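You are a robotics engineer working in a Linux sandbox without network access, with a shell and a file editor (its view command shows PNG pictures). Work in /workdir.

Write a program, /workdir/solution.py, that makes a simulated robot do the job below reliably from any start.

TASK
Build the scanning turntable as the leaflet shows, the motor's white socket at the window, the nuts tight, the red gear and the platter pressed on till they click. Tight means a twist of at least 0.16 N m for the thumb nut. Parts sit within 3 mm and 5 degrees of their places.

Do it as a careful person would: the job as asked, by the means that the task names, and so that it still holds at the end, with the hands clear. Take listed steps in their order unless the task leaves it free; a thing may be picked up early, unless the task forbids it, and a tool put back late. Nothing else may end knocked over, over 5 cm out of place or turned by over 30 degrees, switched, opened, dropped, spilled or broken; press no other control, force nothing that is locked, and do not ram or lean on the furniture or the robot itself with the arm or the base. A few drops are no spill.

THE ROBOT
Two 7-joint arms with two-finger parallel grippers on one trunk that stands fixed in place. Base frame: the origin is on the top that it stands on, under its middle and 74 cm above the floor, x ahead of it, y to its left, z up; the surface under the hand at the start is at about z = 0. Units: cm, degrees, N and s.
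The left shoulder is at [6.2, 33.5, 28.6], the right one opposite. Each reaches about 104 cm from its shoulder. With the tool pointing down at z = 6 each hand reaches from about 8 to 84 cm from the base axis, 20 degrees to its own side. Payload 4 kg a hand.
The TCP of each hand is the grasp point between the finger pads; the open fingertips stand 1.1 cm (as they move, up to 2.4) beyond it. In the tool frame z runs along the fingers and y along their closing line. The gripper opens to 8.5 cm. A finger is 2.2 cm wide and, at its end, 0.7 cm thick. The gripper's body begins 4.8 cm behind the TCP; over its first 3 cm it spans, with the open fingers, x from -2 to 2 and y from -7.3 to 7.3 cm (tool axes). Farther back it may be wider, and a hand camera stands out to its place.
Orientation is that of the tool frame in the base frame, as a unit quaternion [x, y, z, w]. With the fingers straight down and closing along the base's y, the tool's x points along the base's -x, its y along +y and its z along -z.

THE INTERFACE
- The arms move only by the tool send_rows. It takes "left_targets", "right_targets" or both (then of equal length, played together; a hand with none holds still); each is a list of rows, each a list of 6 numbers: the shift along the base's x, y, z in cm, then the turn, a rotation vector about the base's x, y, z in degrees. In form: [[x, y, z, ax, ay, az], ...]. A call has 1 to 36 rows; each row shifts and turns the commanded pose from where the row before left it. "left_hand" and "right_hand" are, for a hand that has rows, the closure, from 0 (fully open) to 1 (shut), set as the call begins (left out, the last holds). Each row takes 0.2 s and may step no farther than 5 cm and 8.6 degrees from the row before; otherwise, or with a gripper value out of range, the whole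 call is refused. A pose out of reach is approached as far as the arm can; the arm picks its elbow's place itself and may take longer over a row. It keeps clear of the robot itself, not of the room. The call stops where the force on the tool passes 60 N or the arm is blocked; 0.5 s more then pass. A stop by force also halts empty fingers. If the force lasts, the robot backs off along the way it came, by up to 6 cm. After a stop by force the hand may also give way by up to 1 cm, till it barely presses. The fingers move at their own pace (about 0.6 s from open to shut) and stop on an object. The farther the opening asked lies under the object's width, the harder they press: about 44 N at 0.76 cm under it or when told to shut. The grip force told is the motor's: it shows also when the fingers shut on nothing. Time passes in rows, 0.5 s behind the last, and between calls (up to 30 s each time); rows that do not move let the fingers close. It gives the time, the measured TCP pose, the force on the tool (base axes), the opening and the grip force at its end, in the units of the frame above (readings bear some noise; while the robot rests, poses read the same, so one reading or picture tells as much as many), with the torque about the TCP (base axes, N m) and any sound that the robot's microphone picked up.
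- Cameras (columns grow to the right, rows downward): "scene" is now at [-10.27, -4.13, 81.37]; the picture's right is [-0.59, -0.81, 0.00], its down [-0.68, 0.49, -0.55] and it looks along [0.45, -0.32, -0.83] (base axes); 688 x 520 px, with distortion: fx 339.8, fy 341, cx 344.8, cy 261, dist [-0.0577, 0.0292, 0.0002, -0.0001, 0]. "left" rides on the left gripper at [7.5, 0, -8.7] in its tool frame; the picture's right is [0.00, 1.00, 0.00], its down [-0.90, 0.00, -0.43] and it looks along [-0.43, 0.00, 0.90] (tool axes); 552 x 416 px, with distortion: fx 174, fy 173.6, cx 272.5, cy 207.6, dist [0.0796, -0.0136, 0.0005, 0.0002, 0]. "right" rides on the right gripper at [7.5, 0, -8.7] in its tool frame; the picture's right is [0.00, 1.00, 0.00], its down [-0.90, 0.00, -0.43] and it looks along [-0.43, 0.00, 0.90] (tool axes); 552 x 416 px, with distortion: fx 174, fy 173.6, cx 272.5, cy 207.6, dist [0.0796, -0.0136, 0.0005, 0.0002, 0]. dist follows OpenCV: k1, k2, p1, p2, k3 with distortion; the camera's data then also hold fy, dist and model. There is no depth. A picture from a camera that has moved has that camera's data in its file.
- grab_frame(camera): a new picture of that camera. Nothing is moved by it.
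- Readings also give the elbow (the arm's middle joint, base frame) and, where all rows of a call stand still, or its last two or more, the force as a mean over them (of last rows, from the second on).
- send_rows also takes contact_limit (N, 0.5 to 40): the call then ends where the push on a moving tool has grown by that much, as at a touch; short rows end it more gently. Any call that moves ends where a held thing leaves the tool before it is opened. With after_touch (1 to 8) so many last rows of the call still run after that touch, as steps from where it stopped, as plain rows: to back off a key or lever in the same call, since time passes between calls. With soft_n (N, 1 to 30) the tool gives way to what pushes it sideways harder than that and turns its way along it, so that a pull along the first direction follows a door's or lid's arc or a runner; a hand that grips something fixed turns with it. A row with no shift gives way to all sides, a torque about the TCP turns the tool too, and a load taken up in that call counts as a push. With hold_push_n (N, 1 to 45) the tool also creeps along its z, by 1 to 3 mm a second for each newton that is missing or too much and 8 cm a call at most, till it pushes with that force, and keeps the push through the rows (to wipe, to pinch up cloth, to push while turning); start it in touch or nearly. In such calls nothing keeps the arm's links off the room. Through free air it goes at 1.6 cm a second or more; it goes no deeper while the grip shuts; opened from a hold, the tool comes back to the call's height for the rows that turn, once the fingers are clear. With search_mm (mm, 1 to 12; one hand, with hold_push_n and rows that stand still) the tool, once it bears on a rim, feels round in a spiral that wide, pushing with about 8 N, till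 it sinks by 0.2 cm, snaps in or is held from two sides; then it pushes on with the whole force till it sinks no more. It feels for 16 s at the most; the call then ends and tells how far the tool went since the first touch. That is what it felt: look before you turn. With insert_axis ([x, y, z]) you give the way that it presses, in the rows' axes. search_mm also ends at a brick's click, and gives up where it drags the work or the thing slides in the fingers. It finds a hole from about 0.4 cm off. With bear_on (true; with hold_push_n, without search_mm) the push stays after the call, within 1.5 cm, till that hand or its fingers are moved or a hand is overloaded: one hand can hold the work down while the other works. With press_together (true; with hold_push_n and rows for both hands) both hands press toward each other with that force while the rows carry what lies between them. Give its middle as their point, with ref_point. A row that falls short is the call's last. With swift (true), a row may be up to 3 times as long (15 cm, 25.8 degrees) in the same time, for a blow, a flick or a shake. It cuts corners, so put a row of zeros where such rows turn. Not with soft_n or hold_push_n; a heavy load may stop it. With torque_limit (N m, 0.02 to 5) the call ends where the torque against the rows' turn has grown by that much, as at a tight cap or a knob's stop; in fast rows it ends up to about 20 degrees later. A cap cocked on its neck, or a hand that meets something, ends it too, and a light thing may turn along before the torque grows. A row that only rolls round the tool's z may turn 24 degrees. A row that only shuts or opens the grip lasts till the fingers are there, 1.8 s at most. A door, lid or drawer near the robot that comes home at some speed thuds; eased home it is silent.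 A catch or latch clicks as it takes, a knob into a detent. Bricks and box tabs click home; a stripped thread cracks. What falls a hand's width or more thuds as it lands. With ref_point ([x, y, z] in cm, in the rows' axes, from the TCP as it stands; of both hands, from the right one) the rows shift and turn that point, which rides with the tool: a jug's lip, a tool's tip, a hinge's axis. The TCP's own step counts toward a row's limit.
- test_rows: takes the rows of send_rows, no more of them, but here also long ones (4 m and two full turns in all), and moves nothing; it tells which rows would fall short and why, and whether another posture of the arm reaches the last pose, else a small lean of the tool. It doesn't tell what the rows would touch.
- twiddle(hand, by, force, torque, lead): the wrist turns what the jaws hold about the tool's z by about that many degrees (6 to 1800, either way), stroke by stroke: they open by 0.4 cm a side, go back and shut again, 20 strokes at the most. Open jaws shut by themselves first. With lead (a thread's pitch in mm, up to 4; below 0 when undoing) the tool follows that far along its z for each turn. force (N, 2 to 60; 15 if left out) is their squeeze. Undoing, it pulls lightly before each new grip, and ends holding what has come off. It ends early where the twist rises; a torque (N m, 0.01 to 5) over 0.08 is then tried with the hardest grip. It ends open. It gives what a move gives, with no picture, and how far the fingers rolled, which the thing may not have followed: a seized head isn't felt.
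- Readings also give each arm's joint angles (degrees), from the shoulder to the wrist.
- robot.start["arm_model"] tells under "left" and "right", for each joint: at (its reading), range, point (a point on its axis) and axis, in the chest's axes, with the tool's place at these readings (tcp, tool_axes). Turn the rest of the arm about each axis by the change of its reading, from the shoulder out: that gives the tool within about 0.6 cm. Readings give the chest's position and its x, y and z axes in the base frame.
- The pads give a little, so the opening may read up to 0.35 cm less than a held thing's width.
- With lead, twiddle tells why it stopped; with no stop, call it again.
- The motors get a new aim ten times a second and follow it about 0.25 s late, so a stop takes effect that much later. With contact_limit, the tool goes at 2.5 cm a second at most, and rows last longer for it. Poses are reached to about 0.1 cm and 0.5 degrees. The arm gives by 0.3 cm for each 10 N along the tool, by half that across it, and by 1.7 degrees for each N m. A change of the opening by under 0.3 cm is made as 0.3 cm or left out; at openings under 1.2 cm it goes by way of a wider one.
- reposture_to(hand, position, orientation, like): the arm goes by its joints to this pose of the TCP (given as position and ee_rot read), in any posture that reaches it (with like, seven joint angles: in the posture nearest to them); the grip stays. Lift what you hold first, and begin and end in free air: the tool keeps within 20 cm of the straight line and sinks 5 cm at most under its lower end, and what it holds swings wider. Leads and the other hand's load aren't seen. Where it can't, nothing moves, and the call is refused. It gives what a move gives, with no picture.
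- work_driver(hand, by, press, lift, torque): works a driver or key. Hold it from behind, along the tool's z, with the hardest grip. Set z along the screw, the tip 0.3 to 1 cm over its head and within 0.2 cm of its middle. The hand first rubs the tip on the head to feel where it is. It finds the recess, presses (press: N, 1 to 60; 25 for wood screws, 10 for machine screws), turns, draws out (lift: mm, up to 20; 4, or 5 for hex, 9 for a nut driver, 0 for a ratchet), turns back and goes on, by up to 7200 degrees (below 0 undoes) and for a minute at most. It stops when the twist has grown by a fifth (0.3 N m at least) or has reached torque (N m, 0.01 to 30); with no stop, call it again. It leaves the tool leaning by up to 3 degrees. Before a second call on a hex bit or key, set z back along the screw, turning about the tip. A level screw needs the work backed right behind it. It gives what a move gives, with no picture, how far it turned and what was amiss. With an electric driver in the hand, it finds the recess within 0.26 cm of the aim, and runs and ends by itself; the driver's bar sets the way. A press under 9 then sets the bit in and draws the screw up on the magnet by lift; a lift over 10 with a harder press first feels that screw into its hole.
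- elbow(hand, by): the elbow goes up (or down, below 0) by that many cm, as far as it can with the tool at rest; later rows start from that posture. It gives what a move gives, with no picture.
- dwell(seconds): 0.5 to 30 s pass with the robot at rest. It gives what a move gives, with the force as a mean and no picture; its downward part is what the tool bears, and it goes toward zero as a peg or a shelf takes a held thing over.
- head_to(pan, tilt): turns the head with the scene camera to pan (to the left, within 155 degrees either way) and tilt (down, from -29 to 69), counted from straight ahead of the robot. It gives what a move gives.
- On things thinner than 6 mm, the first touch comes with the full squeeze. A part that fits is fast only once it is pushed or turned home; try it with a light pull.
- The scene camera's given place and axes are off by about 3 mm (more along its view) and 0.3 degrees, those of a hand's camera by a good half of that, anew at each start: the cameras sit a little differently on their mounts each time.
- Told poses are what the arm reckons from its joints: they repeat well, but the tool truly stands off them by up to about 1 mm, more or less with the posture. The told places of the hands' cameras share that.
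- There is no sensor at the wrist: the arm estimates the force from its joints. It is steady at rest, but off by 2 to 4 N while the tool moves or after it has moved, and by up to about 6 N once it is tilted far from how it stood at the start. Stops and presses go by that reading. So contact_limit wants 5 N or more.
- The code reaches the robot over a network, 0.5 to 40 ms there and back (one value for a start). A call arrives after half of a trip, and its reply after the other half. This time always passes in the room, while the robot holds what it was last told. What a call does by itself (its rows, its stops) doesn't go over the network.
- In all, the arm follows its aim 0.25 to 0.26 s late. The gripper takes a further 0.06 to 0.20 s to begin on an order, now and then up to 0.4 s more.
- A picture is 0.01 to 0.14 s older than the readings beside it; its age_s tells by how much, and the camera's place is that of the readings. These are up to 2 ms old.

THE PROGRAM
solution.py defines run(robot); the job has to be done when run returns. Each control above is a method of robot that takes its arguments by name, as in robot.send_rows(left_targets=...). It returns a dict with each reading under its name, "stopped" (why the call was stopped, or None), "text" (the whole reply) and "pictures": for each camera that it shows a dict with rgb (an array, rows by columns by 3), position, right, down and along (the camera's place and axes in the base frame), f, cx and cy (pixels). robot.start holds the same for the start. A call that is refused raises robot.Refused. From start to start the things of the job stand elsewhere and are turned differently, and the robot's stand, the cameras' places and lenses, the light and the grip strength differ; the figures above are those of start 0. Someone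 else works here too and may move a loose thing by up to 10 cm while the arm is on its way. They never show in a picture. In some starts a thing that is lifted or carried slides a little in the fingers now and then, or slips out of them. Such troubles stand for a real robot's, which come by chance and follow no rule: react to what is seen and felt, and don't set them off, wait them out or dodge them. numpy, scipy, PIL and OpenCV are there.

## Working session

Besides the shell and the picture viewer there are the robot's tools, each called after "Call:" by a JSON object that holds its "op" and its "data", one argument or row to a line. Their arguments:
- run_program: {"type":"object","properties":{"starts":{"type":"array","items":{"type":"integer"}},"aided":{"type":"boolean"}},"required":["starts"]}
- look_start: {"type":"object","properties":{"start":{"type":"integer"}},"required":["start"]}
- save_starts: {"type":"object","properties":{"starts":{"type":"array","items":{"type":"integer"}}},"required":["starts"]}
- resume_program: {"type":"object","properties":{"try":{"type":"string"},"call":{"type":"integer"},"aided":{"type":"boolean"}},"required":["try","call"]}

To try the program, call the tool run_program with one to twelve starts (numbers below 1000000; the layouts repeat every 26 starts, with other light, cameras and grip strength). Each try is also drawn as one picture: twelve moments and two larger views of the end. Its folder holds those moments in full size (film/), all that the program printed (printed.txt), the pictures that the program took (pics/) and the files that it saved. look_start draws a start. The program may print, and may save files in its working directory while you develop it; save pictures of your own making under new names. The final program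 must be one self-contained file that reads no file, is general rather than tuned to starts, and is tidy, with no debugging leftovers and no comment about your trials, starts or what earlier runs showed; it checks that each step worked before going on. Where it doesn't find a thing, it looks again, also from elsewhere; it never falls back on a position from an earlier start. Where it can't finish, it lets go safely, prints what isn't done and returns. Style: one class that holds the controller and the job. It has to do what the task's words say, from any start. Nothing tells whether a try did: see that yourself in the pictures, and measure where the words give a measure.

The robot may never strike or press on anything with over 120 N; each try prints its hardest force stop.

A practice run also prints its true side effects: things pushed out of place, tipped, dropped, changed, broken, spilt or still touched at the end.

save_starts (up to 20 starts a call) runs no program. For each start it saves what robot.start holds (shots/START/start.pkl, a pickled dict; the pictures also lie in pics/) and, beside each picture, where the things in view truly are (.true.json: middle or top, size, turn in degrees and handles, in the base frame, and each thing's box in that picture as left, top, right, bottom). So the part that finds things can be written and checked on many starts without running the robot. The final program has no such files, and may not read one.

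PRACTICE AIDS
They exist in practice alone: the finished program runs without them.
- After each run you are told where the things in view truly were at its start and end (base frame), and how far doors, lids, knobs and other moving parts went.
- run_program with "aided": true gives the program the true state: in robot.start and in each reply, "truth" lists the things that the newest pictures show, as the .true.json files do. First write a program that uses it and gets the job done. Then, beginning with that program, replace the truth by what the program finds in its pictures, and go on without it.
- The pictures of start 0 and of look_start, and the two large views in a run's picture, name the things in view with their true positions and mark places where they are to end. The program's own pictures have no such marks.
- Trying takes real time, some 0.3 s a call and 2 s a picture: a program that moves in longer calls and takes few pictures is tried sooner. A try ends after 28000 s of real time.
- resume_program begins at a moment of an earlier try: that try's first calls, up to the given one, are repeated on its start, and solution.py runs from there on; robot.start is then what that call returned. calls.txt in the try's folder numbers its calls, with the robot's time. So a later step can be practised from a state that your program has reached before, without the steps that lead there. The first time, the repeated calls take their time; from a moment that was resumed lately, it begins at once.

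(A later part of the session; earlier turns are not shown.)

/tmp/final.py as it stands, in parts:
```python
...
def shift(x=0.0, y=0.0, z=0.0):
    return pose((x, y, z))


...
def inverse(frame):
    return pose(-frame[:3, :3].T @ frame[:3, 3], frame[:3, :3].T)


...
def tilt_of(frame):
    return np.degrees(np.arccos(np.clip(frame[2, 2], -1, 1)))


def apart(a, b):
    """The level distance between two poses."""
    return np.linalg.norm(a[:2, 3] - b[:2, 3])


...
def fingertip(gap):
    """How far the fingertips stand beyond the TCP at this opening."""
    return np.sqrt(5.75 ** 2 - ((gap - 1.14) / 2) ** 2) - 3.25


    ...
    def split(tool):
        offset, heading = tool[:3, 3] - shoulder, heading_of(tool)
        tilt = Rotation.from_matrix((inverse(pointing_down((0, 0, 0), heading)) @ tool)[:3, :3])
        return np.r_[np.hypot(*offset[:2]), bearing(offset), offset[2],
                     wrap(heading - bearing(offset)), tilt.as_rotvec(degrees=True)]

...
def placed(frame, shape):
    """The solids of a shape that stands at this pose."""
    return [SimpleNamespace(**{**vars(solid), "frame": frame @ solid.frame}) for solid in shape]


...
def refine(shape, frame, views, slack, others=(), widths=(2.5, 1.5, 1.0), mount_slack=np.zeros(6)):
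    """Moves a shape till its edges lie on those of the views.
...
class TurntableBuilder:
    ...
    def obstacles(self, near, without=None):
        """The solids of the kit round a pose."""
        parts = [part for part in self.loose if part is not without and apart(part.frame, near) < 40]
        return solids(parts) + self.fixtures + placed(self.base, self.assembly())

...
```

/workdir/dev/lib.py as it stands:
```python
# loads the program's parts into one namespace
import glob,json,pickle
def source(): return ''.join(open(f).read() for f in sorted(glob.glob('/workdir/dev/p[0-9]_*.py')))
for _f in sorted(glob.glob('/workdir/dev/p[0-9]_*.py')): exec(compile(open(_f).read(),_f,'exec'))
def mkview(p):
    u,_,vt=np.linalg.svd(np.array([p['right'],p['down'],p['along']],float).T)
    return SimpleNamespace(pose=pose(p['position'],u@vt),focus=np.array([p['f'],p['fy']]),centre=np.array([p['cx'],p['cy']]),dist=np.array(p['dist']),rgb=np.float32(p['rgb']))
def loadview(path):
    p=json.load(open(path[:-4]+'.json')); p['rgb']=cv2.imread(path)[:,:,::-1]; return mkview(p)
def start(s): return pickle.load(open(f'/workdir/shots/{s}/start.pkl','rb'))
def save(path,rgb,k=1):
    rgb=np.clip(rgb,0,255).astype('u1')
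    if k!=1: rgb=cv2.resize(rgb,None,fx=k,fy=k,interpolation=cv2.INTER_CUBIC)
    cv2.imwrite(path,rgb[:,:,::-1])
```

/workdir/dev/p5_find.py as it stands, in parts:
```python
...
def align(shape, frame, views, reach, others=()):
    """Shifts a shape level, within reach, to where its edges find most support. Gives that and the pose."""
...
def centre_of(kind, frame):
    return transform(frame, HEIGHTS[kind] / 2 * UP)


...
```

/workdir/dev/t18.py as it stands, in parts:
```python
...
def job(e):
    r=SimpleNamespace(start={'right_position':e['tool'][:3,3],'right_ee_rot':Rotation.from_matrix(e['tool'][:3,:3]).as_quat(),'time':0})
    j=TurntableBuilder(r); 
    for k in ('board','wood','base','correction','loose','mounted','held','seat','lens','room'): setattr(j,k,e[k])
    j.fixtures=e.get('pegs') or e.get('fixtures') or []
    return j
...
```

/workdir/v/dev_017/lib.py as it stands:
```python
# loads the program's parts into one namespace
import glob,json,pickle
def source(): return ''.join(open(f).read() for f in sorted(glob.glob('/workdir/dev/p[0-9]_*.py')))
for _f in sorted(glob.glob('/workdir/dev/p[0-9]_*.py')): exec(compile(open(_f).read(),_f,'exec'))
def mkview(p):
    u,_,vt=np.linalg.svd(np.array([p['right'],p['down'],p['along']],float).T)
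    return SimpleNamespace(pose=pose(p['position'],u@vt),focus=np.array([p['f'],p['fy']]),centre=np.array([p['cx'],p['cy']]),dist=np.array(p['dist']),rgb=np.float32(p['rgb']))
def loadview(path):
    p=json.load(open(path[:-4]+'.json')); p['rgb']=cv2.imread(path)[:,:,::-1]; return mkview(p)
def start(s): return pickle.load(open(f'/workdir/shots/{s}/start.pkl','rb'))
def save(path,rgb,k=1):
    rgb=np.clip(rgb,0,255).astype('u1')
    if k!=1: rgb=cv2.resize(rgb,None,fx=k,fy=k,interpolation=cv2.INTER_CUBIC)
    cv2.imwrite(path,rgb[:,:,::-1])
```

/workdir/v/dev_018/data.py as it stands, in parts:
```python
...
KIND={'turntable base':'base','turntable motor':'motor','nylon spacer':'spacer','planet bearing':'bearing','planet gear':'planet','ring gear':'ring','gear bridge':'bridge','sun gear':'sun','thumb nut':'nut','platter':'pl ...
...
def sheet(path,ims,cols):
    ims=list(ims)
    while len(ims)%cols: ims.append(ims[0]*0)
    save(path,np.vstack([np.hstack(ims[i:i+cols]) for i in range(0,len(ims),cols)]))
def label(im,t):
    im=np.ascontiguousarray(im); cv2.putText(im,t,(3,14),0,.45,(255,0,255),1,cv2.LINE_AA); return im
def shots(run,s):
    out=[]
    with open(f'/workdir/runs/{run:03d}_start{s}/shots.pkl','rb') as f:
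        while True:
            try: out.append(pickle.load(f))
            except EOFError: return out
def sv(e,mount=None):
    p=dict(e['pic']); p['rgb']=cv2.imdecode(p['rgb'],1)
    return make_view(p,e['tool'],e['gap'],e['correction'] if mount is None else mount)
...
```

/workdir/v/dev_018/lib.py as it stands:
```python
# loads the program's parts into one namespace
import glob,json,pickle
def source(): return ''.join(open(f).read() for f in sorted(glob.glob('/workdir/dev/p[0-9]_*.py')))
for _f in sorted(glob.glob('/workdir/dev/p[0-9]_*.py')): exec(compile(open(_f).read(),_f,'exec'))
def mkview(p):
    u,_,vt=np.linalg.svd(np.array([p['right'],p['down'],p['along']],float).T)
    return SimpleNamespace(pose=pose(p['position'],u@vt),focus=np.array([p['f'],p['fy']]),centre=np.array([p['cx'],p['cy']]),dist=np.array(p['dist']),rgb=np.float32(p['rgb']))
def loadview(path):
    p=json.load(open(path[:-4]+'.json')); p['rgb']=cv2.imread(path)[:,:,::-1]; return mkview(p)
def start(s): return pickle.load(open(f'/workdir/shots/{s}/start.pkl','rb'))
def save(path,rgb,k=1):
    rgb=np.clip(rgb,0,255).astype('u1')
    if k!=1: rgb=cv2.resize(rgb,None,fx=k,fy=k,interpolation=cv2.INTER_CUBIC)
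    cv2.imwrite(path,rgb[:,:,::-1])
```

```bash
cd /workdir; cat > dev/t20.py <<'E'
import re,glob,numpy as np,collections,sys
cnt=collections.Counter(); Z=collections.defaultdict(list)
for f in sorted(glob.glob('/workdir/runs/0%s_start*/notes.txt'%sys.argv[1])):
    out=[]; tg=0; n=0
    for l in open(f):
        m=re.match(r'(\d+) c\d+ #(-?\d+) grip kind=(\w+) gap=(\S+) off=\[(.*?)\]',l)
        if m: tg=int(m[1]); cnt[m[3]]+=1; n=0; Z[m[3]].append(float(m[5].split()[2]))
        m=re.match(r'(\d+) c\d+ #(\d+) held kind=(\w+).*true=d\[(.*?)\]tilt(\d+)',l)
        if m:
            d=np.array(m[4].split(),float); n+=1
            if np.abs(d).max()<2 and n<=2 and (abs(d[2])>.2 or (m[3] not in('motor','bridge') and np.hypot(*d[:2])>.3)): out.append(f"{m[3]}#{m[2]}+{int(m[1])-tg}s{d.tolist()}t{m[5]}")
        m=re.match(r'(\d+) .*TROUBLE what=the (\w+) slipped',l)
        if m: out.append(f"{m[2]} OUT+{int(m[1])-tg}s")
    print(f.split('/')[-2],' '.join(out).replace(', ',' '))
print(dict(cnt)); print({k:(round(np.mean(v),2),round(np.std(v),2)) for k,v in Z.items()})
E
python dev/t20.py '[12][780]'; sed -n '/^6[5-9][0-9] /p' runs/020_start110/notes.txt | grep "inspect\|grip\|held\|relay\|last" | cut -c1-170
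```

```text
017_start52 ring OUT+2s
017_start53 
017_start54 
017_start55 ring#111+5s[-0.06 -0.1 -0.5]t4 ring#112+6s[0.03 0.29 -0.46]t4
017_start64 
017_start71 ring#126+2s[0.5 0.15 -0.44]t5 ring#127+5s[0.15 0.15 -0.52]t5 ring#133+2s[0.04 -0.0 -0.29]t5 ring#134+5s[-0.01 -0.14 -0.26]t5
017_start72 planet#83+4s[-0.05 -0.05 0.51]t0 planet#84+6s[0.27 0.31 0.66]t1 nut OUT+2s
018_start107 
018_start78 
018_start80 
018_start81 ring#132+4s[0.06 0.16 -0.62]t5 ring#134+24s[-0.03 0.31 -0.24]t3 ring OUT+47s ring OUT+1s
018_start86 
018_start92 
018_start98 ring#163+23s[-0.14 -0.17 -0.3]t2
018_start99 
020_start105 
020_start109 
020_start110 spacer OUT+2s planet#128+7s[-0.04 0.03 0.4]t0 planet#129+9s[-0.35 0.15 0.43]t0 ring OUT+1s nut#193+8s[0.07 0.04 0.22]t2
020_start112 ring OUT+2s bridge#163+5s[0.98 0.39 -0.25]t1
020_start115 ring#115+3s[0.0 0.06 -0.53]t3 nut#132+6s[-0.03 0.01 -0.31]t0
020_start116 ring OUT+4s
020_start118 bearing#80+4s[0.02 -0.04 -0.24]t0 bearing OUT+6s
020_start120 
020_start122 
020_start123 
020_start125 
020_start128 
{'motor': 23, 'sun': 22, 'spacer': 66, 'bearing': 63, 'planet': 71, 'ring': 38, 'bridge': 16, 'nut': 45, 'platter': 15}
{'motor': (np.float64(0.01), np.float64(0.03)), 'sun': (np.float64(-0.0), np.float64(0.04)), 'spacer': (np.float64(-0.0), np.float64(0.04)), 'bearing': (np.float64(0.0), np.float64(0.05)), 'planet': (np.float64(0.01), np.float64(0.05)), 'ring': (np.float64(0.06), np.float64(0.07)), 'bridge': (np.float64(-0.0), np.float64(0.06)), 'nut': (np.float64(-0.0), np.float64(0.04)), 'platter': (np.float64(0.0), np.float64(0.05))}
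663 c528 #126 inspect kind=planet score=1.06 colour=0.87 frame=[51.21 -29.52 1.20 yaw0.0 tilt0] true=d[0.09 0.02 0.00]tilt0yaw155.0
668 c531 #127 last look kind=planet score=0.64 moved=[0.00 0.00]
674 c537 #127 grip kind=planet gap=4.92 off=[0.05 -0.03 -0.05]
681 c540 #128 held kind=planet score=0.53 moved=[0.27 -0.15 -0.00 0.05 0.05 -0.00] far=0.71 way=0.41 true=d[-0.04 0.03 0.40]tilt0yaw-41.0
683 c543 #129 held kind=planet score=0.58 moved=[0.02 -0.08 0.00 -0.12 -0.13 0.00] far=0.72 way=0.69 true=d[-0.35 0.15 0.43]tilt0yaw-41.0
```

```bash
cd /workdir/dev; cat > a.py <<'E'
from data import *
ims=[]
for s,ii in ((115,(132,133)),(116,(125,126)),(118,(81,82))):
    A=shots(20,s)
    for i in ii: ims.append(label(cv2.resize(np.uint8(np.clip(sv(A[i]).rgb*1.3,0,255))[:330,60:500],None,fx=1.4,fy=1.4,interpolation=cv2.INTER_CUBIC),f'{s} #{i}'))
sheet('/tmp/a.png',ims,3)
E
python a.py
```

```text
(no output)
```

View /tmp/a.png

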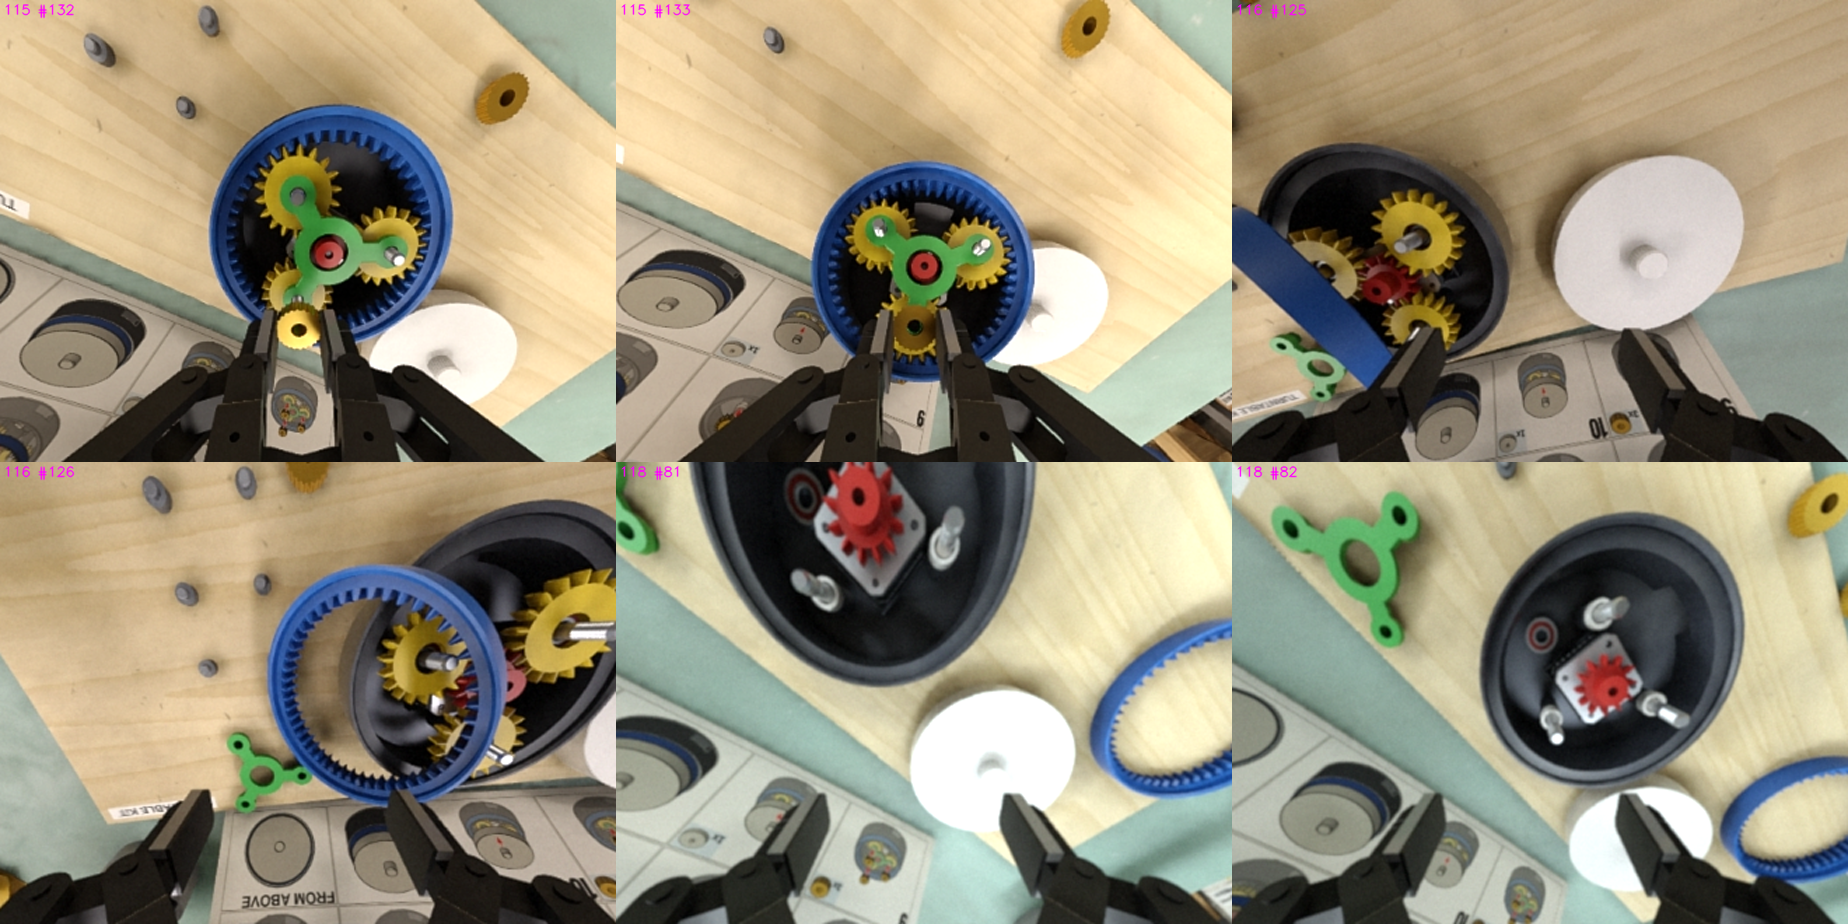

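```bash
cd /workdir/dev; grep -h " searched " ../runs/0[12][780]_start*/notes.txt | sed 's/.*text=//; s/stopped in row [0-9]* (right hand): //' | cut -c1-90 | sort | uniq -c; cat > t21.py <<'E'
from t18 import *
import copy,sys,collections
R=collections.defaultdict(list)
for s in map(int,sys.argv[1:]):
  A=shots(20,s); dx=None
  for i,e in enumerate(A[:-1]):
    if e['who'][-2:]==['take','look'] and A[i+1]['held'] is not None:
        h=copy.deepcopy(A[i+1]['held']); k=h.kind; j=job(e)
        ps=[p for p in e['loose'] if p.kind==k]
        if not ps or k=='ring': continue
        p=min(ps,key=lambda p:apart(p.frame,e['tool'])); v=sv(e); O=j.obstacles(p.frame,p)
        f=align(SHAPES[k],p.frame,[v],.6,O)[1]; f,sc,_=refine(SHAPES[k],f,[v],(.15,.15,0,0,0,0),O)
        d=e['tool'][:3,:3].T@(f-p.frame)[:3,3]; h.frame=shift(x=d[0])@h.frame
        for q in (i+1,i+2):
            g=A[q]
            if g['held'] is None or g['who'][-3:]!=['hover','aim','look']: break
            v=sv(g); pinch=g['tool']@shift(z=fingertip(GRIPS[k][0])-.5); before=g['tool']@h.frame; shape=placed(inverse(pinch)@before,SHAPES[k])
            st=max((align(shape,pinch@shift(z=z),[v],.04) for z in np.arange(-.9,.91,.1)),key=lambda x:x[0])[1]
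            m,sc2,_=refine(shape,st,[v],(.04,.05,.3,0,1,k=='bridge'),widths=(1.5,1.,1.))
            mv=(inverse(pinch)@m)[:3,3]; ts=[t for t in g['truth'] if KIND[t['name']]==k]; c=centre_of(k,before)
            t=min(ts,key=lambda t:np.linalg.norm(t['centre']-c)) if ts else None
            td=g['tool'][:3,:3].T@(t['centre']-c) if t and np.linalg.norm(t['centre']-c)<1.5 else np.full(3,np.nan)
            R[k].append((d[0],mv[0],mv[2],sc2/LOOKS[k][2],td[0],td[2]))
            if abs(mv[2])>.22 or abs(td[2])>.2: print(s,q,k,f'last dx {d[0]:.2f} est z {mv[2]:.2f} score {sc2/LOOKS[k][2]:.2f} true z {td[2]:.2f} lean {180-tilt_of(e["tool"]):.0f}')
for k,v in R.items():
    v=np.array(v); print(k,len(v),'lastdx,x,z,score,truex,truez median',np.nanmedian(v,0).round(2),'mad',(1.5*np.nanmedian(abs(v-np.nanmedian(v,0)),0)).round(2))
E
python t21.py 110 115 118 112 105 123 > /tmp/o1 2>&1 & python t21.py 125 116 120 122 128 109 > /tmp/o2 2>&1; wait; cat /tmp/o1 /tmp/o2 | grep -v Warn
```

```text
      5 None
     29 it sank and bears again, or is held from two sides; the commanded pose is now the measured
  v=np.array(v); print(k,len(v),'lastdx,x,z,score,truex,truez median',np.nanmedian(v,0).round(2),'mad',(1.5*np.nanmedian(abs(v-np.nanmedian(v,0)),0)).round(2))
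110 100 bearing last dx -0.02 est z 0.26 score 1.01 true z 0.02 lean 0
110 128 planet last dx -0.01 est z -0.33 score 0.66 true z -0.40 lean 0
110 129 planet last dx -0.01 est z -0.40 score 0.74 true z -0.43 lean 0
110 179 nut last dx 0.03 est z -0.26 score 1.06 true z -0.03 lean 0
110 193 nut last dx 0.01 est z -0.27 score 0.87 true z -0.22 lean 27
115 132 nut last dx 0.00 est z 0.20 score 1.10 true z 0.31 lean 0
118 57 spacer last dx -0.04 est z 0.24 score 0.78 true z -0.10 lean 0
118 80 bearing last dx -0.02 est z 0.18 score 1.04 true z 0.24 lean 0
112 36 spacer last dx -0.03 est z 0.88 score 0.30 true z -0.03 lean 0
112 163 bridge last dx 0.00 est z 0.19 score 0.57 true z 0.27 lean 0
105 74 bearing last dx -0.03 est z -0.22 score 1.13 true z -0.02 lean 0
105 161 nut last dx -0.02 est z 0.43 score 0.83 true z nan lean 26
123 143 nut last dx 0.03 est z -0.25 score 1.23 true z 0.01 lean 25
123 144 nut last dx 0.03 est z -0.30 score 1.20 true z 0.01 lean 25
motor 12 lastdx,x,z,score,truex,truez median [-0.03  0.03 -0.01  1.27  0.02  0.01] mad [0.01 0.05 0.07 0.08 0.47 0.05]
sun 13 lastdx,x,z,score,truex,truez median [ 0.01 -0.02  0.01  1.16  0.01  0.  ] mad [0.03 0.02 0.06 0.04 0.04 0.05]
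spacer 38 lastdx,x,z,score,truex,truez median [-0.04  0.01  0.06  0.93  0.06  0.01] mad [0.03 0.03 0.13 0.34 0.14 0.06]
bearing 35 lastdx,x,z,score,truex,truez median [-0.   -0.    0.01  1.08  0.04  0.01] mad [0.03 0.04 0.11 0.1  0.1  0.05]
planet 32 lastdx,x,z,score,truex,truez median [-0.03 -0.   -0.03  0.8   0.02 -0.01] mad [0.02 0.02 0.13 0.2  0.07 0.07]
bridge 10 lastdx,x,z,score,truex,truez median [-0.01  0.04  0.01  0.83  0.48  0.03] mad [0.01 0.03 0.08 0.06 0.12 0.09]
nut 35 lastdx,x,z,score,truex,truez median [ 0.01  0.02 -0.07  1.06  0.   -0.02] mad [0.02 0.04 0.1  0.19 0.07 0.06]
platter 5 lastdx,x,z,score,truex,truez median [ 0.05  0.04 -0.11  1.16   nan   nan] mad [0.01 0.04 0.04 0.05  nan  nan]
  v=np.array(v); print(k,len(v),'lastdx,x,z,score,truex,truez median',np.nanmedian(v,0).round(2),'mad',(1.5*np.nanmedian(abs(v-np.nanmedian(v,0)),0)).round(2))
128 37 spacer last dx -0.10 est z 0.23 score 0.66 true z -0.02 lean 0
128 53 spacer last dx -0.02 est z 0.22 score 0.92 true z 0.09 lean 0
128 78 bearing last dx -0.05 est z 0.23 score 1.17 true z 0.07 lean 0
motor 12 lastdx,x,z,score,truex,truez median [-0.03  0.04 -0.05  1.29  0.25  0.01] mad [0.03 0.02 0.07 0.06 0.08 0.03]
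sun 12 lastdx,x,z,score,truex,truez median [-0.01 -0.01  0.    1.25  0.03 -0.02] mad [0.   0.02 0.04 0.22 0.07 0.07]
spacer 36 lastdx,x,z,score,truex,truez median [-0.02  0.    0.07  0.93  0.03 -0.01] mad [0.01 0.02 0.11 0.26 0.06 0.04]
bearing 36 lastdx,x,z,score,truex,truez median [-0.01  0.    0.02  1.13 -0.02  0.02] mad [0.02 0.02 0.12 0.06 0.07 0.04]
planet 36 lastdx,x,z,score,truex,truez median [-0.04  0.02 -0.    0.87  0.05 -0.01] mad [0.02 0.03 0.09 0.19 0.07 0.05]
bridge 10 lastdx,x,z,score,truex,truez median [-0.01  0.02 -0.05  0.87  0.43 -0.05] mad [0.01 0.04 0.1  0.06 0.39 0.08]
nut 30 lastdx,x,z,score,truex,truez median [-0.02  0.02 -0.08  1.05 -0.    0.01] mad [0.02 0.03 0.09 0.16 0.09 0.03]
platter 5 lastdx,x,z,score,truex,truez median [ 0.02 -0.   -0.14  1.15   nan   nan] mad [0.04 0.02 0.02 0.03  nan  nan]
```

```bash
cd /workdir/dev; wc -l p*.py; cat p1_geom.py p2_robot.py
```

```text
  116 p1_geom.py
  133 p2_robot.py
  131 p3_shapes.py
  104 p4_see.py
  257 p5_find.py
   84 p6_plan.py
  750 p7_job.py
 1575 total
"""Builds the scanning turntable of the leaflet with a two-armed robot."""
import time
from functools import lru_cache
from itertools import product
from types import SimpleNamespace

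import cv2
import numpy as np
from scipy.spatial.transform import Rotation

# Lengths are in cm, angles in degrees, forces in N. A pose is a 4 x 4 matrix.

HANDS = ("left", "right")
UP = np.array([0.0, 0.0, 1.0])


# ---------------------------------------------------------------- geometry

def pose(position=(0, 0, 0), rotation=np.eye(3)):
    out = np.eye(4)
    out[:3, :3], out[:3, 3] = rotation, position
    return out


def shift(x=0.0, y=0.0, z=0.0):
    return pose((x, y, z))


def turn(x=0.0, y=0.0, z=0.0):
    """The pose that turns by this rotation vector."""
    return pose(rotation=Rotation.from_rotvec([x, y, z], degrees=True).as_matrix())


def inverse(frame):
    return pose(-frame[:3, :3].T @ frame[:3, 3], frame[:3, :3].T)


def transform(frame, points):
    return np.asarray(points, float) @ frame[:3, :3].T + frame[:3, 3]


def unit(vectors):
    return vectors / np.maximum(np.linalg.norm(vectors, axis=-1, keepdims=True), 1e-9)


def polar(radius, angle, z=0.0):
    angle = np.radians(angle)
    return np.stack(np.broadcast_arrays(radius * np.cos(angle), radius * np.sin(angle), z), -1)


def bearing(vector):
    return np.degrees(np.arctan2(vector[1], vector[0]))


def wrap(angle, period=360.0):
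    return (angle + period / 2) % period - period / 2


def tilt_of(frame):
    return np.degrees(np.arccos(np.clip(frame[2, 2], -1, 1)))


def apart(a, b):
    """The level distance between two poses."""
    return np.linalg.norm(a[:2, 3] - b[:2, 3])


def difference(start, end):
    """The shift and the rotation vector, in base axes, that lead from one pose to another."""
    rotation = Rotation.from_matrix(end[:3, :3] @ start[:3, :3].T)
    return np.r_[end[:3, 3] - start[:3, 3], rotation.as_rotvec(degrees=True)]


def nudged(frame, step):
    """The pose moved by a shift and a rotation vector about its own origin, in base axes."""
    return pose(frame[:3, 3] + step[:3], turn(*step[3:])[:3, :3] @ frame[:3, :3])


def pointing_down(position, heading, lean=0.0):
    """A tool pose with the camera towards the heading; a positive lean lowers the camera."""
    return shift(*position) @ turn(z=heading) @ turn(x=180) @ turn(y=-lean)


# ---------------------------------------------------------------- pictures

def project(view, points):
    """The pixels at which a view shows these points; far outside if behind the lens."""
    local = transform(inverse(view.pose), points)
    depth = np.maximum(local[..., 2], 1e-3)
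    x, y = np.clip(local[..., 0] / depth, -2.2, 2.2), np.clip(local[..., 1] / depth, -1.6, 1.6)
    k1, k2, p1, p2, k3 = view.dist
    r2 = np.minimum(x * x + y * y, 4.5)
    gain = 1 + r2 * (k1 + r2 * (k2 + r2 * k3))
    lens = np.stack([x * gain + 2 * p1 * x * y + p2 * (r2 + 2 * x * x),
                     y * gain + 2 * p2 * x * y + p1 * (r2 + 2 * y * y)], -1)
    return np.where(local[..., 2:] > 0.5, lens * view.focus + view.centre, -99.0)


def sample(image, pixels):
    """The image's values at these pixels, zero outside it."""
    flat = np.float32(pixels).reshape(-1, 2)
    padded = np.resize(flat, (-(-len(flat) // 1024), 1024, 2))
    values = cv2.remap(image, padded, None, cv2.INTER_LINEAR)
    return values.reshape(-1, *image.shape[2:])[:len(flat)].reshape(pixels.shape[:-1] + image.shape[2:])


def grid(frame, half_x, half_y, step):
    """Points on the frame's x-y plane, rows along its y."""
    xs = np.arange(-round(half_x / step), round(half_x / step) + 1) * step
    ys = np.arange(-round(half_y / step), round(half_y / step) + 1) * step
    return transform(frame, np.stack(np.broadcast_arrays(xs[None], ys[:, None], 0.0), -1))


def ramp(value, low, high):
    """Rises from 0 at low to 1 at high."""
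    return np.clip((value - low) / (high - low), 0, 1)


# ---------------------------------------------------------------- the robot's shape

FULL_GAP, PAD_HALF = 8.52, 1.1
UPPER_ARM, FOREARM, HAND_LENGTH = 42.1, 31.4, 30.95


def fingertip(gap):
    """How far the fingertips stand beyond the TCP at this opening."""
    return np.sqrt(5.75 ** 2 - ((gap - 1.14) / 2) ** 2) - 3.25


def finger_boxes(gap):
    """Boxes (x0, x1, y0, y1, z0, z1) in the tool frame that enclose the fingers and the palm."""
    tip, pad = fingertip(gap), gap / 2
    steps = [(PAD_HALF, 0.8, 2.0, 0.0), (1.15, 1.15, 3.0, 2.0), (1.4, 1.7, 3.8, 3.0),
             (1.4, 2.5, 4.4, 3.8), (2.0, 3.1, tip + 4.8, 4.4)]
    fingers = [(-half, half, *sorted((side * pad, side * (pad + thick))), tip - back, tip - front)
               for half, thick, back, front in steps for side in (-1, 1)]
    return fingers + [(-2.0, 2.0, -7.3, 7.3, -9.0, -4.8)]


def box_points(box, spacing):
    """Points on the faces of a box."""
    axes = [np.linspace(a, b, int(np.ceil((b - a) / spacing)) + 1) for a, b in np.reshape(box, (3, 2))]
    points = np.stack(np.meshgrid(*axes), -1).reshape(-1, 3)
    return points[(np.isclose(points, box[::2]) | np.isclose(points, box[1::2])).any(1)]


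@lru_cache
def hand_points(gap):
    """Points all over the hand, with its camera and the wrist, in the tool frame."""
    *fingers, palm = finger_boxes(gap)
    body = [box_points(box, 2.0) for box in (palm, (5.5, 9.7, -1.8, 1.8, -12.5, -7.6))]
    rings = [polar(radius, np.arange(0, 360, 30), z)
             for radius, z in ((4.2, -7), (4.2, -11), (7.5, -16), (5.5, -22), (6.5, -28), (6.5, -35))]
    return np.vstack([box_points(box, 0.8) for box in fingers] + body + rings)


def heading_of(tool):
    return bearing(tool[:3, 1]) + 90


def arm_joints(shoulder, tools):
    """Where an arm with its elbow up has its elbow and its wrist at these tool poses."""
    wrist = tools[..., :3, 3] - HAND_LENGTH * tools[..., :3, 2]
    length = np.linalg.norm(wrist - shoulder, axis=-1, keepdims=True)
    along = (wrist - shoulder) / length
    foot = (UPPER_ARM ** 2 - FOREARM ** 2 + length ** 2) / (2 * length)
    rise = unit(UP - along * along[..., 2:]) * np.sqrt(np.maximum(UPPER_ARM ** 2 - foot ** 2, 0))
    return shoulder + along * foot + rise, wrist


def arm_reaches(shoulder, tools):
    """Whether that arm takes these tool poses well inside its joints' ranges."""
    x, y, z, _ = np.moveaxis(tools[..., :3, :], -1, 0)
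    elbow, wrist = arm_joints(shoulder, tools)
    length, forearm = np.linalg.norm(wrist - shoulder, axis=-1), unit(wrist - elbow)
    hinge = np.cross(z, forearm)
    bend = np.degrees(np.arccos(np.clip((z * forearm).sum(-1), -1, 1)))
    roll = np.degrees(np.arctan2((hinge * x).sum(-1), (hinge * y).sum(-1)))
    bent_back = (hinge * np.cross(forearm, elbow - shoulder)).sum(-1) < 0
    return (length > 25.3) & (length < 72.3) & (bend < 110) & ((abs(roll) < 152) | bent_back & (abs(roll) > 28))


def line(start, end):
    """Poses, a row apart, that lead straight from one pose to another."""
    change = difference(start, end)
    count = max(1, int(np.ceil(max(np.linalg.norm(change[:3]) / 3.0, np.linalg.norm(change[3:]) / 8.0))))
    return [nudged(start, change * (index + 1) / count) for index in range(count)]


def sweep(shoulder, start, end):
    """Tool poses, a row apart, that lead round the shoulder from one pose to another."""
    def split(tool):
        offset, heading = tool[:3, 3] - shoulder, heading_of(tool)
        tilt = Rotation.from_matrix((inverse(pointing_down((0, 0, 0), heading)) @ tool)[:3, :3])
        return np.r_[np.hypot(*offset[:2]), bearing(offset), offset[2],
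                     wrap(heading - bearing(offset)), tilt.as_rotvec(degrees=True)]

    first, last = split(start), split(end)
    change = last - first
    length = np.linalg.norm([change[0], np.radians(change[1]) * max(first[0], last[0]), change[2]])
    rotation = np.hypot(change[1] + change[3], np.linalg.norm(change[4:]))
    count = max(1, int(np.ceil(max(length / 4.5, rotation / 8.0))))
    return [pointing_down(shoulder + polar(radius, around, height), around + roll) @ turn(*tilt)
            for radius, around, height, roll, *tilt in np.linspace(first, last, count + 1)[1:]]


def at_height(frame, height):
    return shift(z=height - frame[2, 3]) @ frame


# ---------------------------------------------------------------- the board

BOARD_HALF, BOARD_TOP = np.array([33.0, 14.0]), 1.2


def chroma(rgb):
    """Red over green, green over blue, and brightness, all as logarithms."""
    logs = np.log(rgb + 8)
    return np.stack([logs[..., 0] - logs[..., 1], logs[..., 1] - logs[..., 2], logs.mean(-1)], -1)


def find_board(view):
    """The board's pose in a view from the head, or None. Its -x end is the one with the blue ring."""
    step, area = 0.5, shift(42, 0, BOARD_TOP)
    points = grid(area, 62, 70, step)
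    rgb = sample(view.rgb, project(view, points))
    colour = chroma(rgb)
    warm = np.float32(np.where(rgb.any(-1), np.clip(colour[..., 0], -0.12, 0.18), 0.03))
    patch = grid(np.eye(4), 40, 40, step)
    best = (0, None)
    for yaw in range(0, 180, 2):
        local = transform(turn(z=-yaw), patch)[..., :2]
        beyond = abs(local) - BOARD_HALF
        sides = []
        for axis, sign in ((0, -1), (0, 1), (1, -1), (1, 1)):
            band = (abs(beyond[..., axis]) < 3) & (beyond[..., 1 - axis] < 0) & (sign * local[..., axis] > 0)
            kernel = np.float32(-np.sign(beyond[..., axis]) * band / band.sum() * 2)
            sides.append(cv2.filter2D(warm, -1, kernel - band * np.float32(kernel.sum() / band.sum())))
        score = np.mean(sides, 0) + np.sort(sides, 0)[:2].mean(0)
        if score.max() > best[0]:
            best = (score.max(), shift(*points.reshape(-1, 3)[score.argmax()]) @ turn(z=yaw))
    score, board = best
    if score < 0.12:
        return None
    local = transform(inverse(board), points)
    blue = (colour[..., 1] < -0.3) & (abs(local[..., :2]) < BOARD_HALF + 3).all(-1)
    if blue.sum() < 20:
        return None
    return board @ turn(z=180 * (local[blue, 0].mean() > 0))
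```

```bash
cd /workdir/dev; cat p3_shapes.py p4_see.py
```

```text
# ---------------------------------------------------------------- shapes

RAY_STEPS = np.linspace(0.3, 3.6, 30)[:, None] ** 2


def prism(outer, low, high, hole=0.0, at=(0, 0, 0), crisp=True):
    """An upright solid. Its outline and its hole are each a radius or an oblong().

    One that isn't crisp, such as a row of teeth, takes up room but shows no edges.
    """
    return SimpleNamespace(outer=outer, hole=hole, low=low, high=high, frame=shift(*at), crisp=crisp)


def bored(outer, low, high, hole):
    """A prism with a hole too narrow to see into."""
    return [prism(outer, low, high, hole), prism(hole + 0.05, low + 0.1, high - 0.1, crisp=False)]


def oblong(half_x, half_y, corner=np.inf):
    """The outline of a rectangle, its corners cut off at this distance from the middle."""
    return half_x, half_y, corner


def outside(outline, x, y):
    """About how far points in a plane lie outside an outline."""
    if np.ndim(outline) == 0:
        return np.hypot(x, y) - outline
    x, y = abs(x), abs(y)
    return np.maximum(np.maximum(x - outline[0], y - outline[1]), (x + y) / np.sqrt(2) - outline[2])


@lru_cache
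def traced(outline):
    """An outline's points, anticlockwise."""
    ways = polar(1, np.arange(720) / 2)
    if np.ndim(outline) == 0:
        return outline * ways
    x, y, _ = abs(ways).T
    return ways / np.max([x / outline[0], y / outline[1], (x + y) / np.sqrt(2) / outline[2]], 0)[:, None]


def placed(frame, shape):
    """The solids of a shape that stands at this pose."""
    return [SimpleNamespace(**{**vars(solid), "frame": frame @ solid.frame}) for solid in shape]


def distance(shape, points):
    """About how far each point is from a shape, a list of solids; below zero inside it."""
    nearest = np.full(points.shape[:-1], np.inf)
    for solid in shape:
        x, y, z = np.moveaxis(transform(inverse(solid.frame), points), -1, 0)
        across = outside(solid.outer, x, y)
        if solid.hole:
            across = np.maximum(across, -outside(solid.hole, x, y))
        nearest = np.minimum(nearest, np.maximum(across, np.maximum(solid.low - z, z - solid.high)))
    return nearest


def rims(solid, spacing):
    """Points on a solid's rims, the edge's direction at each, and a point just outside the wall there."""
    for outline, side in ((solid.outer, 1), (solid.hole, -1)):
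        if outline:
            line = traced(outline)
            run = np.cumsum(np.linalg.norm(line - np.roll(line, 1, 0), axis=1))
            count = int(np.clip(run[-1] / spacing, 16, 240))
            index = np.searchsorted(run, (np.arange(count) + 0.5) * run[-1] / count)
            along = unit(line[(index + 1) % len(line)] - line[index - 1])
            for z, inward in ((solid.low, 1), (solid.high, -1)):
                points = line[index] + z * UP
                yield points, along, points + 0.02 * (side * np.cross(along, UP) + inward * UP)


def flanks(solid, eye, spacing):
    """The same for the two lines where a round solid's wall turns away from the eye."""
    reach = np.hypot(*eye[:2])
    if np.ndim(solid.outer) == 0 and reach > solid.outer:
        heights = np.arange(solid.low + spacing, solid.high - spacing / 2, spacing)
        for side in (-1, 1):
            angle = bearing(eye) + side * np.degrees(np.arccos(solid.outer / reach))
            yield (polar(solid.outer, angle, heights), np.tile(UP, (len(heights), 1)),
                   polar(solid.outer + 0.02, angle, heights))


def in_sight(view, points, shape):
    """Whether a view shows each point, with neither the fingers nor a shape before it."""
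    rays = points[..., None, :] + unit(view.pose[:3, 3] - points)[..., None, :] * RAY_STEPS
    return (distance(shape, rays).min(-1) > -0.01) & (sample(view.clear, project(view, points)) > 0.99)


def edges_seen(shape, view, others=(), spacing=0.2):
    """The points on a shape's edges that nothing hides from a view, and the edge's direction at each."""
    eye, found = view.pose[:3, 3], []
    for solid in (solid for solid in shape if solid.crisp):
        local_eye = transform(inverse(solid.frame), eye)
        for points, along, beside in (*rims(solid, spacing), *flanks(solid, local_eye, spacing)):
            found.append(np.stack([transform(solid.frame, points), along @ solid.frame[:3, :3].T,
                                   transform(solid.frame, beside)], 1))
    points, along, beside = np.moveaxis(np.concatenate(found), 1, 0)
    seen = (distance(shape, beside) > 0) & (abs((unit(eye - points) * along).sum(1)) < 0.95)
    seen[seen] = in_sight(view, points[seen], [*shape, *others])
    return points[seen], along[seen]


# ---------------------------------------------------------------- the kit

POST_ANGLES, POST_CIRCLE = (90, 210, 330), 3.75
POSTS = polar(POST_CIRCLE, POST_ANGLES)

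SHAPES = {
    "board": [prism(oblong(*BOARD_HALF), -BOARD_TOP, 0)],
    "base": [prism(7.5, 0, 5.9, 7.3), prism(7.3, 1.2, 5.4, 6.4), prism(7.3, 0, 1.2),
             prism(oblong(2.45, 2.45), 1.2, 2.7, oblong(2.15, 2.15)),
             *(prism(0.7, 1.2, 4.5, at=post) for post in POSTS),
             *(prism(0.4, 4.5, 8.6, at=post) for post in POSTS),
             *(prism(0.3, 8.6, 8.8, at=post) for post in POSTS)],
    "motor": [prism(oblong(2.11, 2.11, 2.71), 0, 3.8), prism(1.1, 3.8, 4.0), prism(0.25, 4.0, 6.2),
              *(prism(0.2, 3.8, 3.83, at=screw) for screw in polar(2.19, (45, 135, 225, 315)))],
    "sun": [prism(1.75, 0, 1.3, crisp=False), prism(1.0, 1.3, 1.7, crisp=False), *bored(0.8, 1.6, 2.7, 0.25)],
    "spacer": bored(0.7, 0, 1.0, 0.42),
    "bearing": [prism(1.1, 0, 0.7, 0.92), prism(0.92, 0.03, 0.67, 0.6), prism(0.6, 0, 0.7, 0.41)],
    "planet": [prism(2.5, 0, 1.1, 1.94, crisp=False), prism(1.94, 0, 0.7, 1.1), prism(1.94, 0.7, 1.2, 0.76)],
    "ring": [prism(7.1, 0, 2.1, 6.75), prism(6.75, 0, 1.2, 6.35), prism(6.35, 0, 1.1, 5.75, crisp=False)],
    "bridge": [prism(2.1, 0.5, 1.3, 1.15), *(prism(0.6, 0, 0.5, at=post) for post in POSTS),
               *(solid for post in POSTS for solid in placed(shift(*post), bored(1.0, 0.5, 1.3, 0.43))),
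               *(solid for angle in POST_ANGLES
                 for solid in placed(turn(z=angle) @ shift(x=2.45), [prism(oblong(0.7, 0.55), 0.5, 1.3)]))],
    "nut": [*bored(1.2, 0.42, 1.4, 0.4), *bored(0.7, 0, 0.7, 0.4)],
    "platter": [prism(6.75, 0, 2.8), prism(1.1, 2.8, 4.6)],
}


# ---------------------------------------------------------------- seeing

def make_view(picture, tool=None, gap=0.0, mount=np.eye(4)):
    """A picture with its camera, which sits off its told place by mount, and where the fingers hide it."""
    left, _, right = np.linalg.svd(np.transpose([picture[axis] for axis in ("right", "down", "along")]))
    rgb = np.float32(picture["rgb"])
    view = SimpleNamespace(pose=pose(picture["position"], left @ right) @ mount, rgb=rgb,
                           focus=np.array([picture["f"], picture["fy"]]), dist=picture["dist"],
                           centre=np.array([picture["cx"], picture["cy"]]),
                           tones=cv2.GaussianBlur(np.log(rgb + 20), (0, 0), 0.7),
                           clear=np.zeros(rgb.shape[:2], np.float32))
    view.clear[3:-3, 3:-3] = 1
    if tool is not None:
        for box in finger_boxes(gap):
            hull = cv2.convexHull(np.int32(project(view, transform(tool, box_points(box, 1.0))).round()))
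            cv2.fillConvexPoly(view.clear, hull, 0)
        view.clear[300:] = 0
        view.clear = cv2.erode(view.clear, np.ones((3, 3)))
    dx, dy = (cv2.Sobel(view.tones, -1, *order, scale=1 / 8) for order in ((1, 0), (0, 1)))
    energy = (dx * dx + dy * dy).sum(-1)
    scale = np.maximum(energy, 1.5 * cv2.GaussianBlur(energy, (0, 0), 1.5)) + 3 * np.median(energy)
    view.grain = np.stack([(dx * dx - dy * dy).sum(-1), 2 * (dx * dy).sum(-1)], -1) / scale[..., None]
    return view


def normals(view, points, along):
    """Where a view shows points of an edge, and the direction across the edge there."""
    pixels = project(view, points)
    return pixels, unit(project(view, points + 0.01 * along) - pixels)[:, ::-1] * (1, -1)


def support(view, pixels, across):
    """From -1 to 1: how well the picture has an edge at each pixel that is crossed in this direction."""
    x, y = across.T
    return (sample(view.grain, pixels) * np.stack([x * x - y * y, 2 * x * y], -1)).sum(-1)


def nearest_edges(view, pixels, across, width):
    """The picture's edges within this width of the pixels, and a weight for each."""
    steps = np.arange(-width - 1, width + 1.1, 0.5)
    profile = sample(view.tones, pixels[:, None] + steps[:, None] * across[:, None])
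    slope = np.linalg.norm(profile[:, 2:] - profile[:, :-2], axis=-1)
    before, here, after = slope[:, :-2], slope[:, 1:-1], slope[:, 2:]
    peaks = here * (here >= np.maximum(before, after)) / (1 + (steps[2:-2] / width) ** 2)
    best = np.arange(len(pixels)), peaks.argmax(1)
    offset = steps[2:-2][best[1]] + 0.25 * ((after - before) / np.maximum(2 * here - before - after, 1e-6))[best]
    weight = (peaks[best] > 0).astype(float)
    found = pixels + (offset * weight)[:, None] * across
    return found, weight * np.maximum(support(view, found, across), 0)


def refine(shape, frame, views, slack, others=(), widths=(2.5, 1.5, 1.0), mount_slack=np.zeros(6)):
    """Moves a shape till its edges lie on those of the views.

    slack tells how far it may shift along and turn about its own axes, mount_slack the same for the
    camera. Gives the pose, the edges' mean support, and the change of the camera's mount.
    """
    slack = np.r_[slack, mount_slack]
    free = np.eye(12)[slack > 0] * slack

    def moved(values):
        step = values @ free
        return frame @ shift(*step[:3]) @ turn(*step[3:6]), shift(*step[6:9]) @ turn(*step[9:])

    def misses(values, marks):
        place, mount = moved(values)
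        return np.concatenate([
            ((project(view, transform(view.pose @ inverse(view.pose @ mount) @ place, points)) - found)
             * across).sum(1) for view, points, found, across in marks])

    seen = [(view, *edges_seen(shape, seen_from(frame, view), placed(inverse(frame), others))) for view in views]
    seen = [entry for entry in seen if len(entry[1]) > 5]
    values = np.zeros(len(free))
    if not seen:
        return frame, 0.0, np.eye(4)
    for width in (*widths, None):
        place, mount = moved(values)
        marks, weights = [], []
        for view, points, along in seen:
            pixels, across = normals(seen_from(place, view, mount), points, along)
            if width is None:
                weights.append(support(view, pixels, across))
            else:
                found, weight = nearest_edges(view, pixels, across, width)
                marks.append((view, points, found, across))
                weights.append(weight)
        weights = np.concatenate(weights)
        if width is None:
            return place, weights.mean(), mount
        miss = misses(values, marks)
        slopes = np.stack([misses(values + 1e-3 * unit_step, marks) - miss
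                           for unit_step in np.eye(len(free))], 1) * 1e3
        change = np.zeros(len(free))
        for _ in range(5):
            trust = slopes.T * weights / (1 + ((miss + slopes @ change) / (0.3 * width)) ** 2)
            change = -np.linalg.solve(trust @ slopes + np.eye(len(free)), trust @ miss + values)
        values = values + change


def seen_from(frame, view, mount=np.eye(4)):
    """The view with its camera's pose told in this frame."""
    return SimpleNamespace(**{**vars(view), "pose": inverse(frame) @ view.pose @ mount})
```

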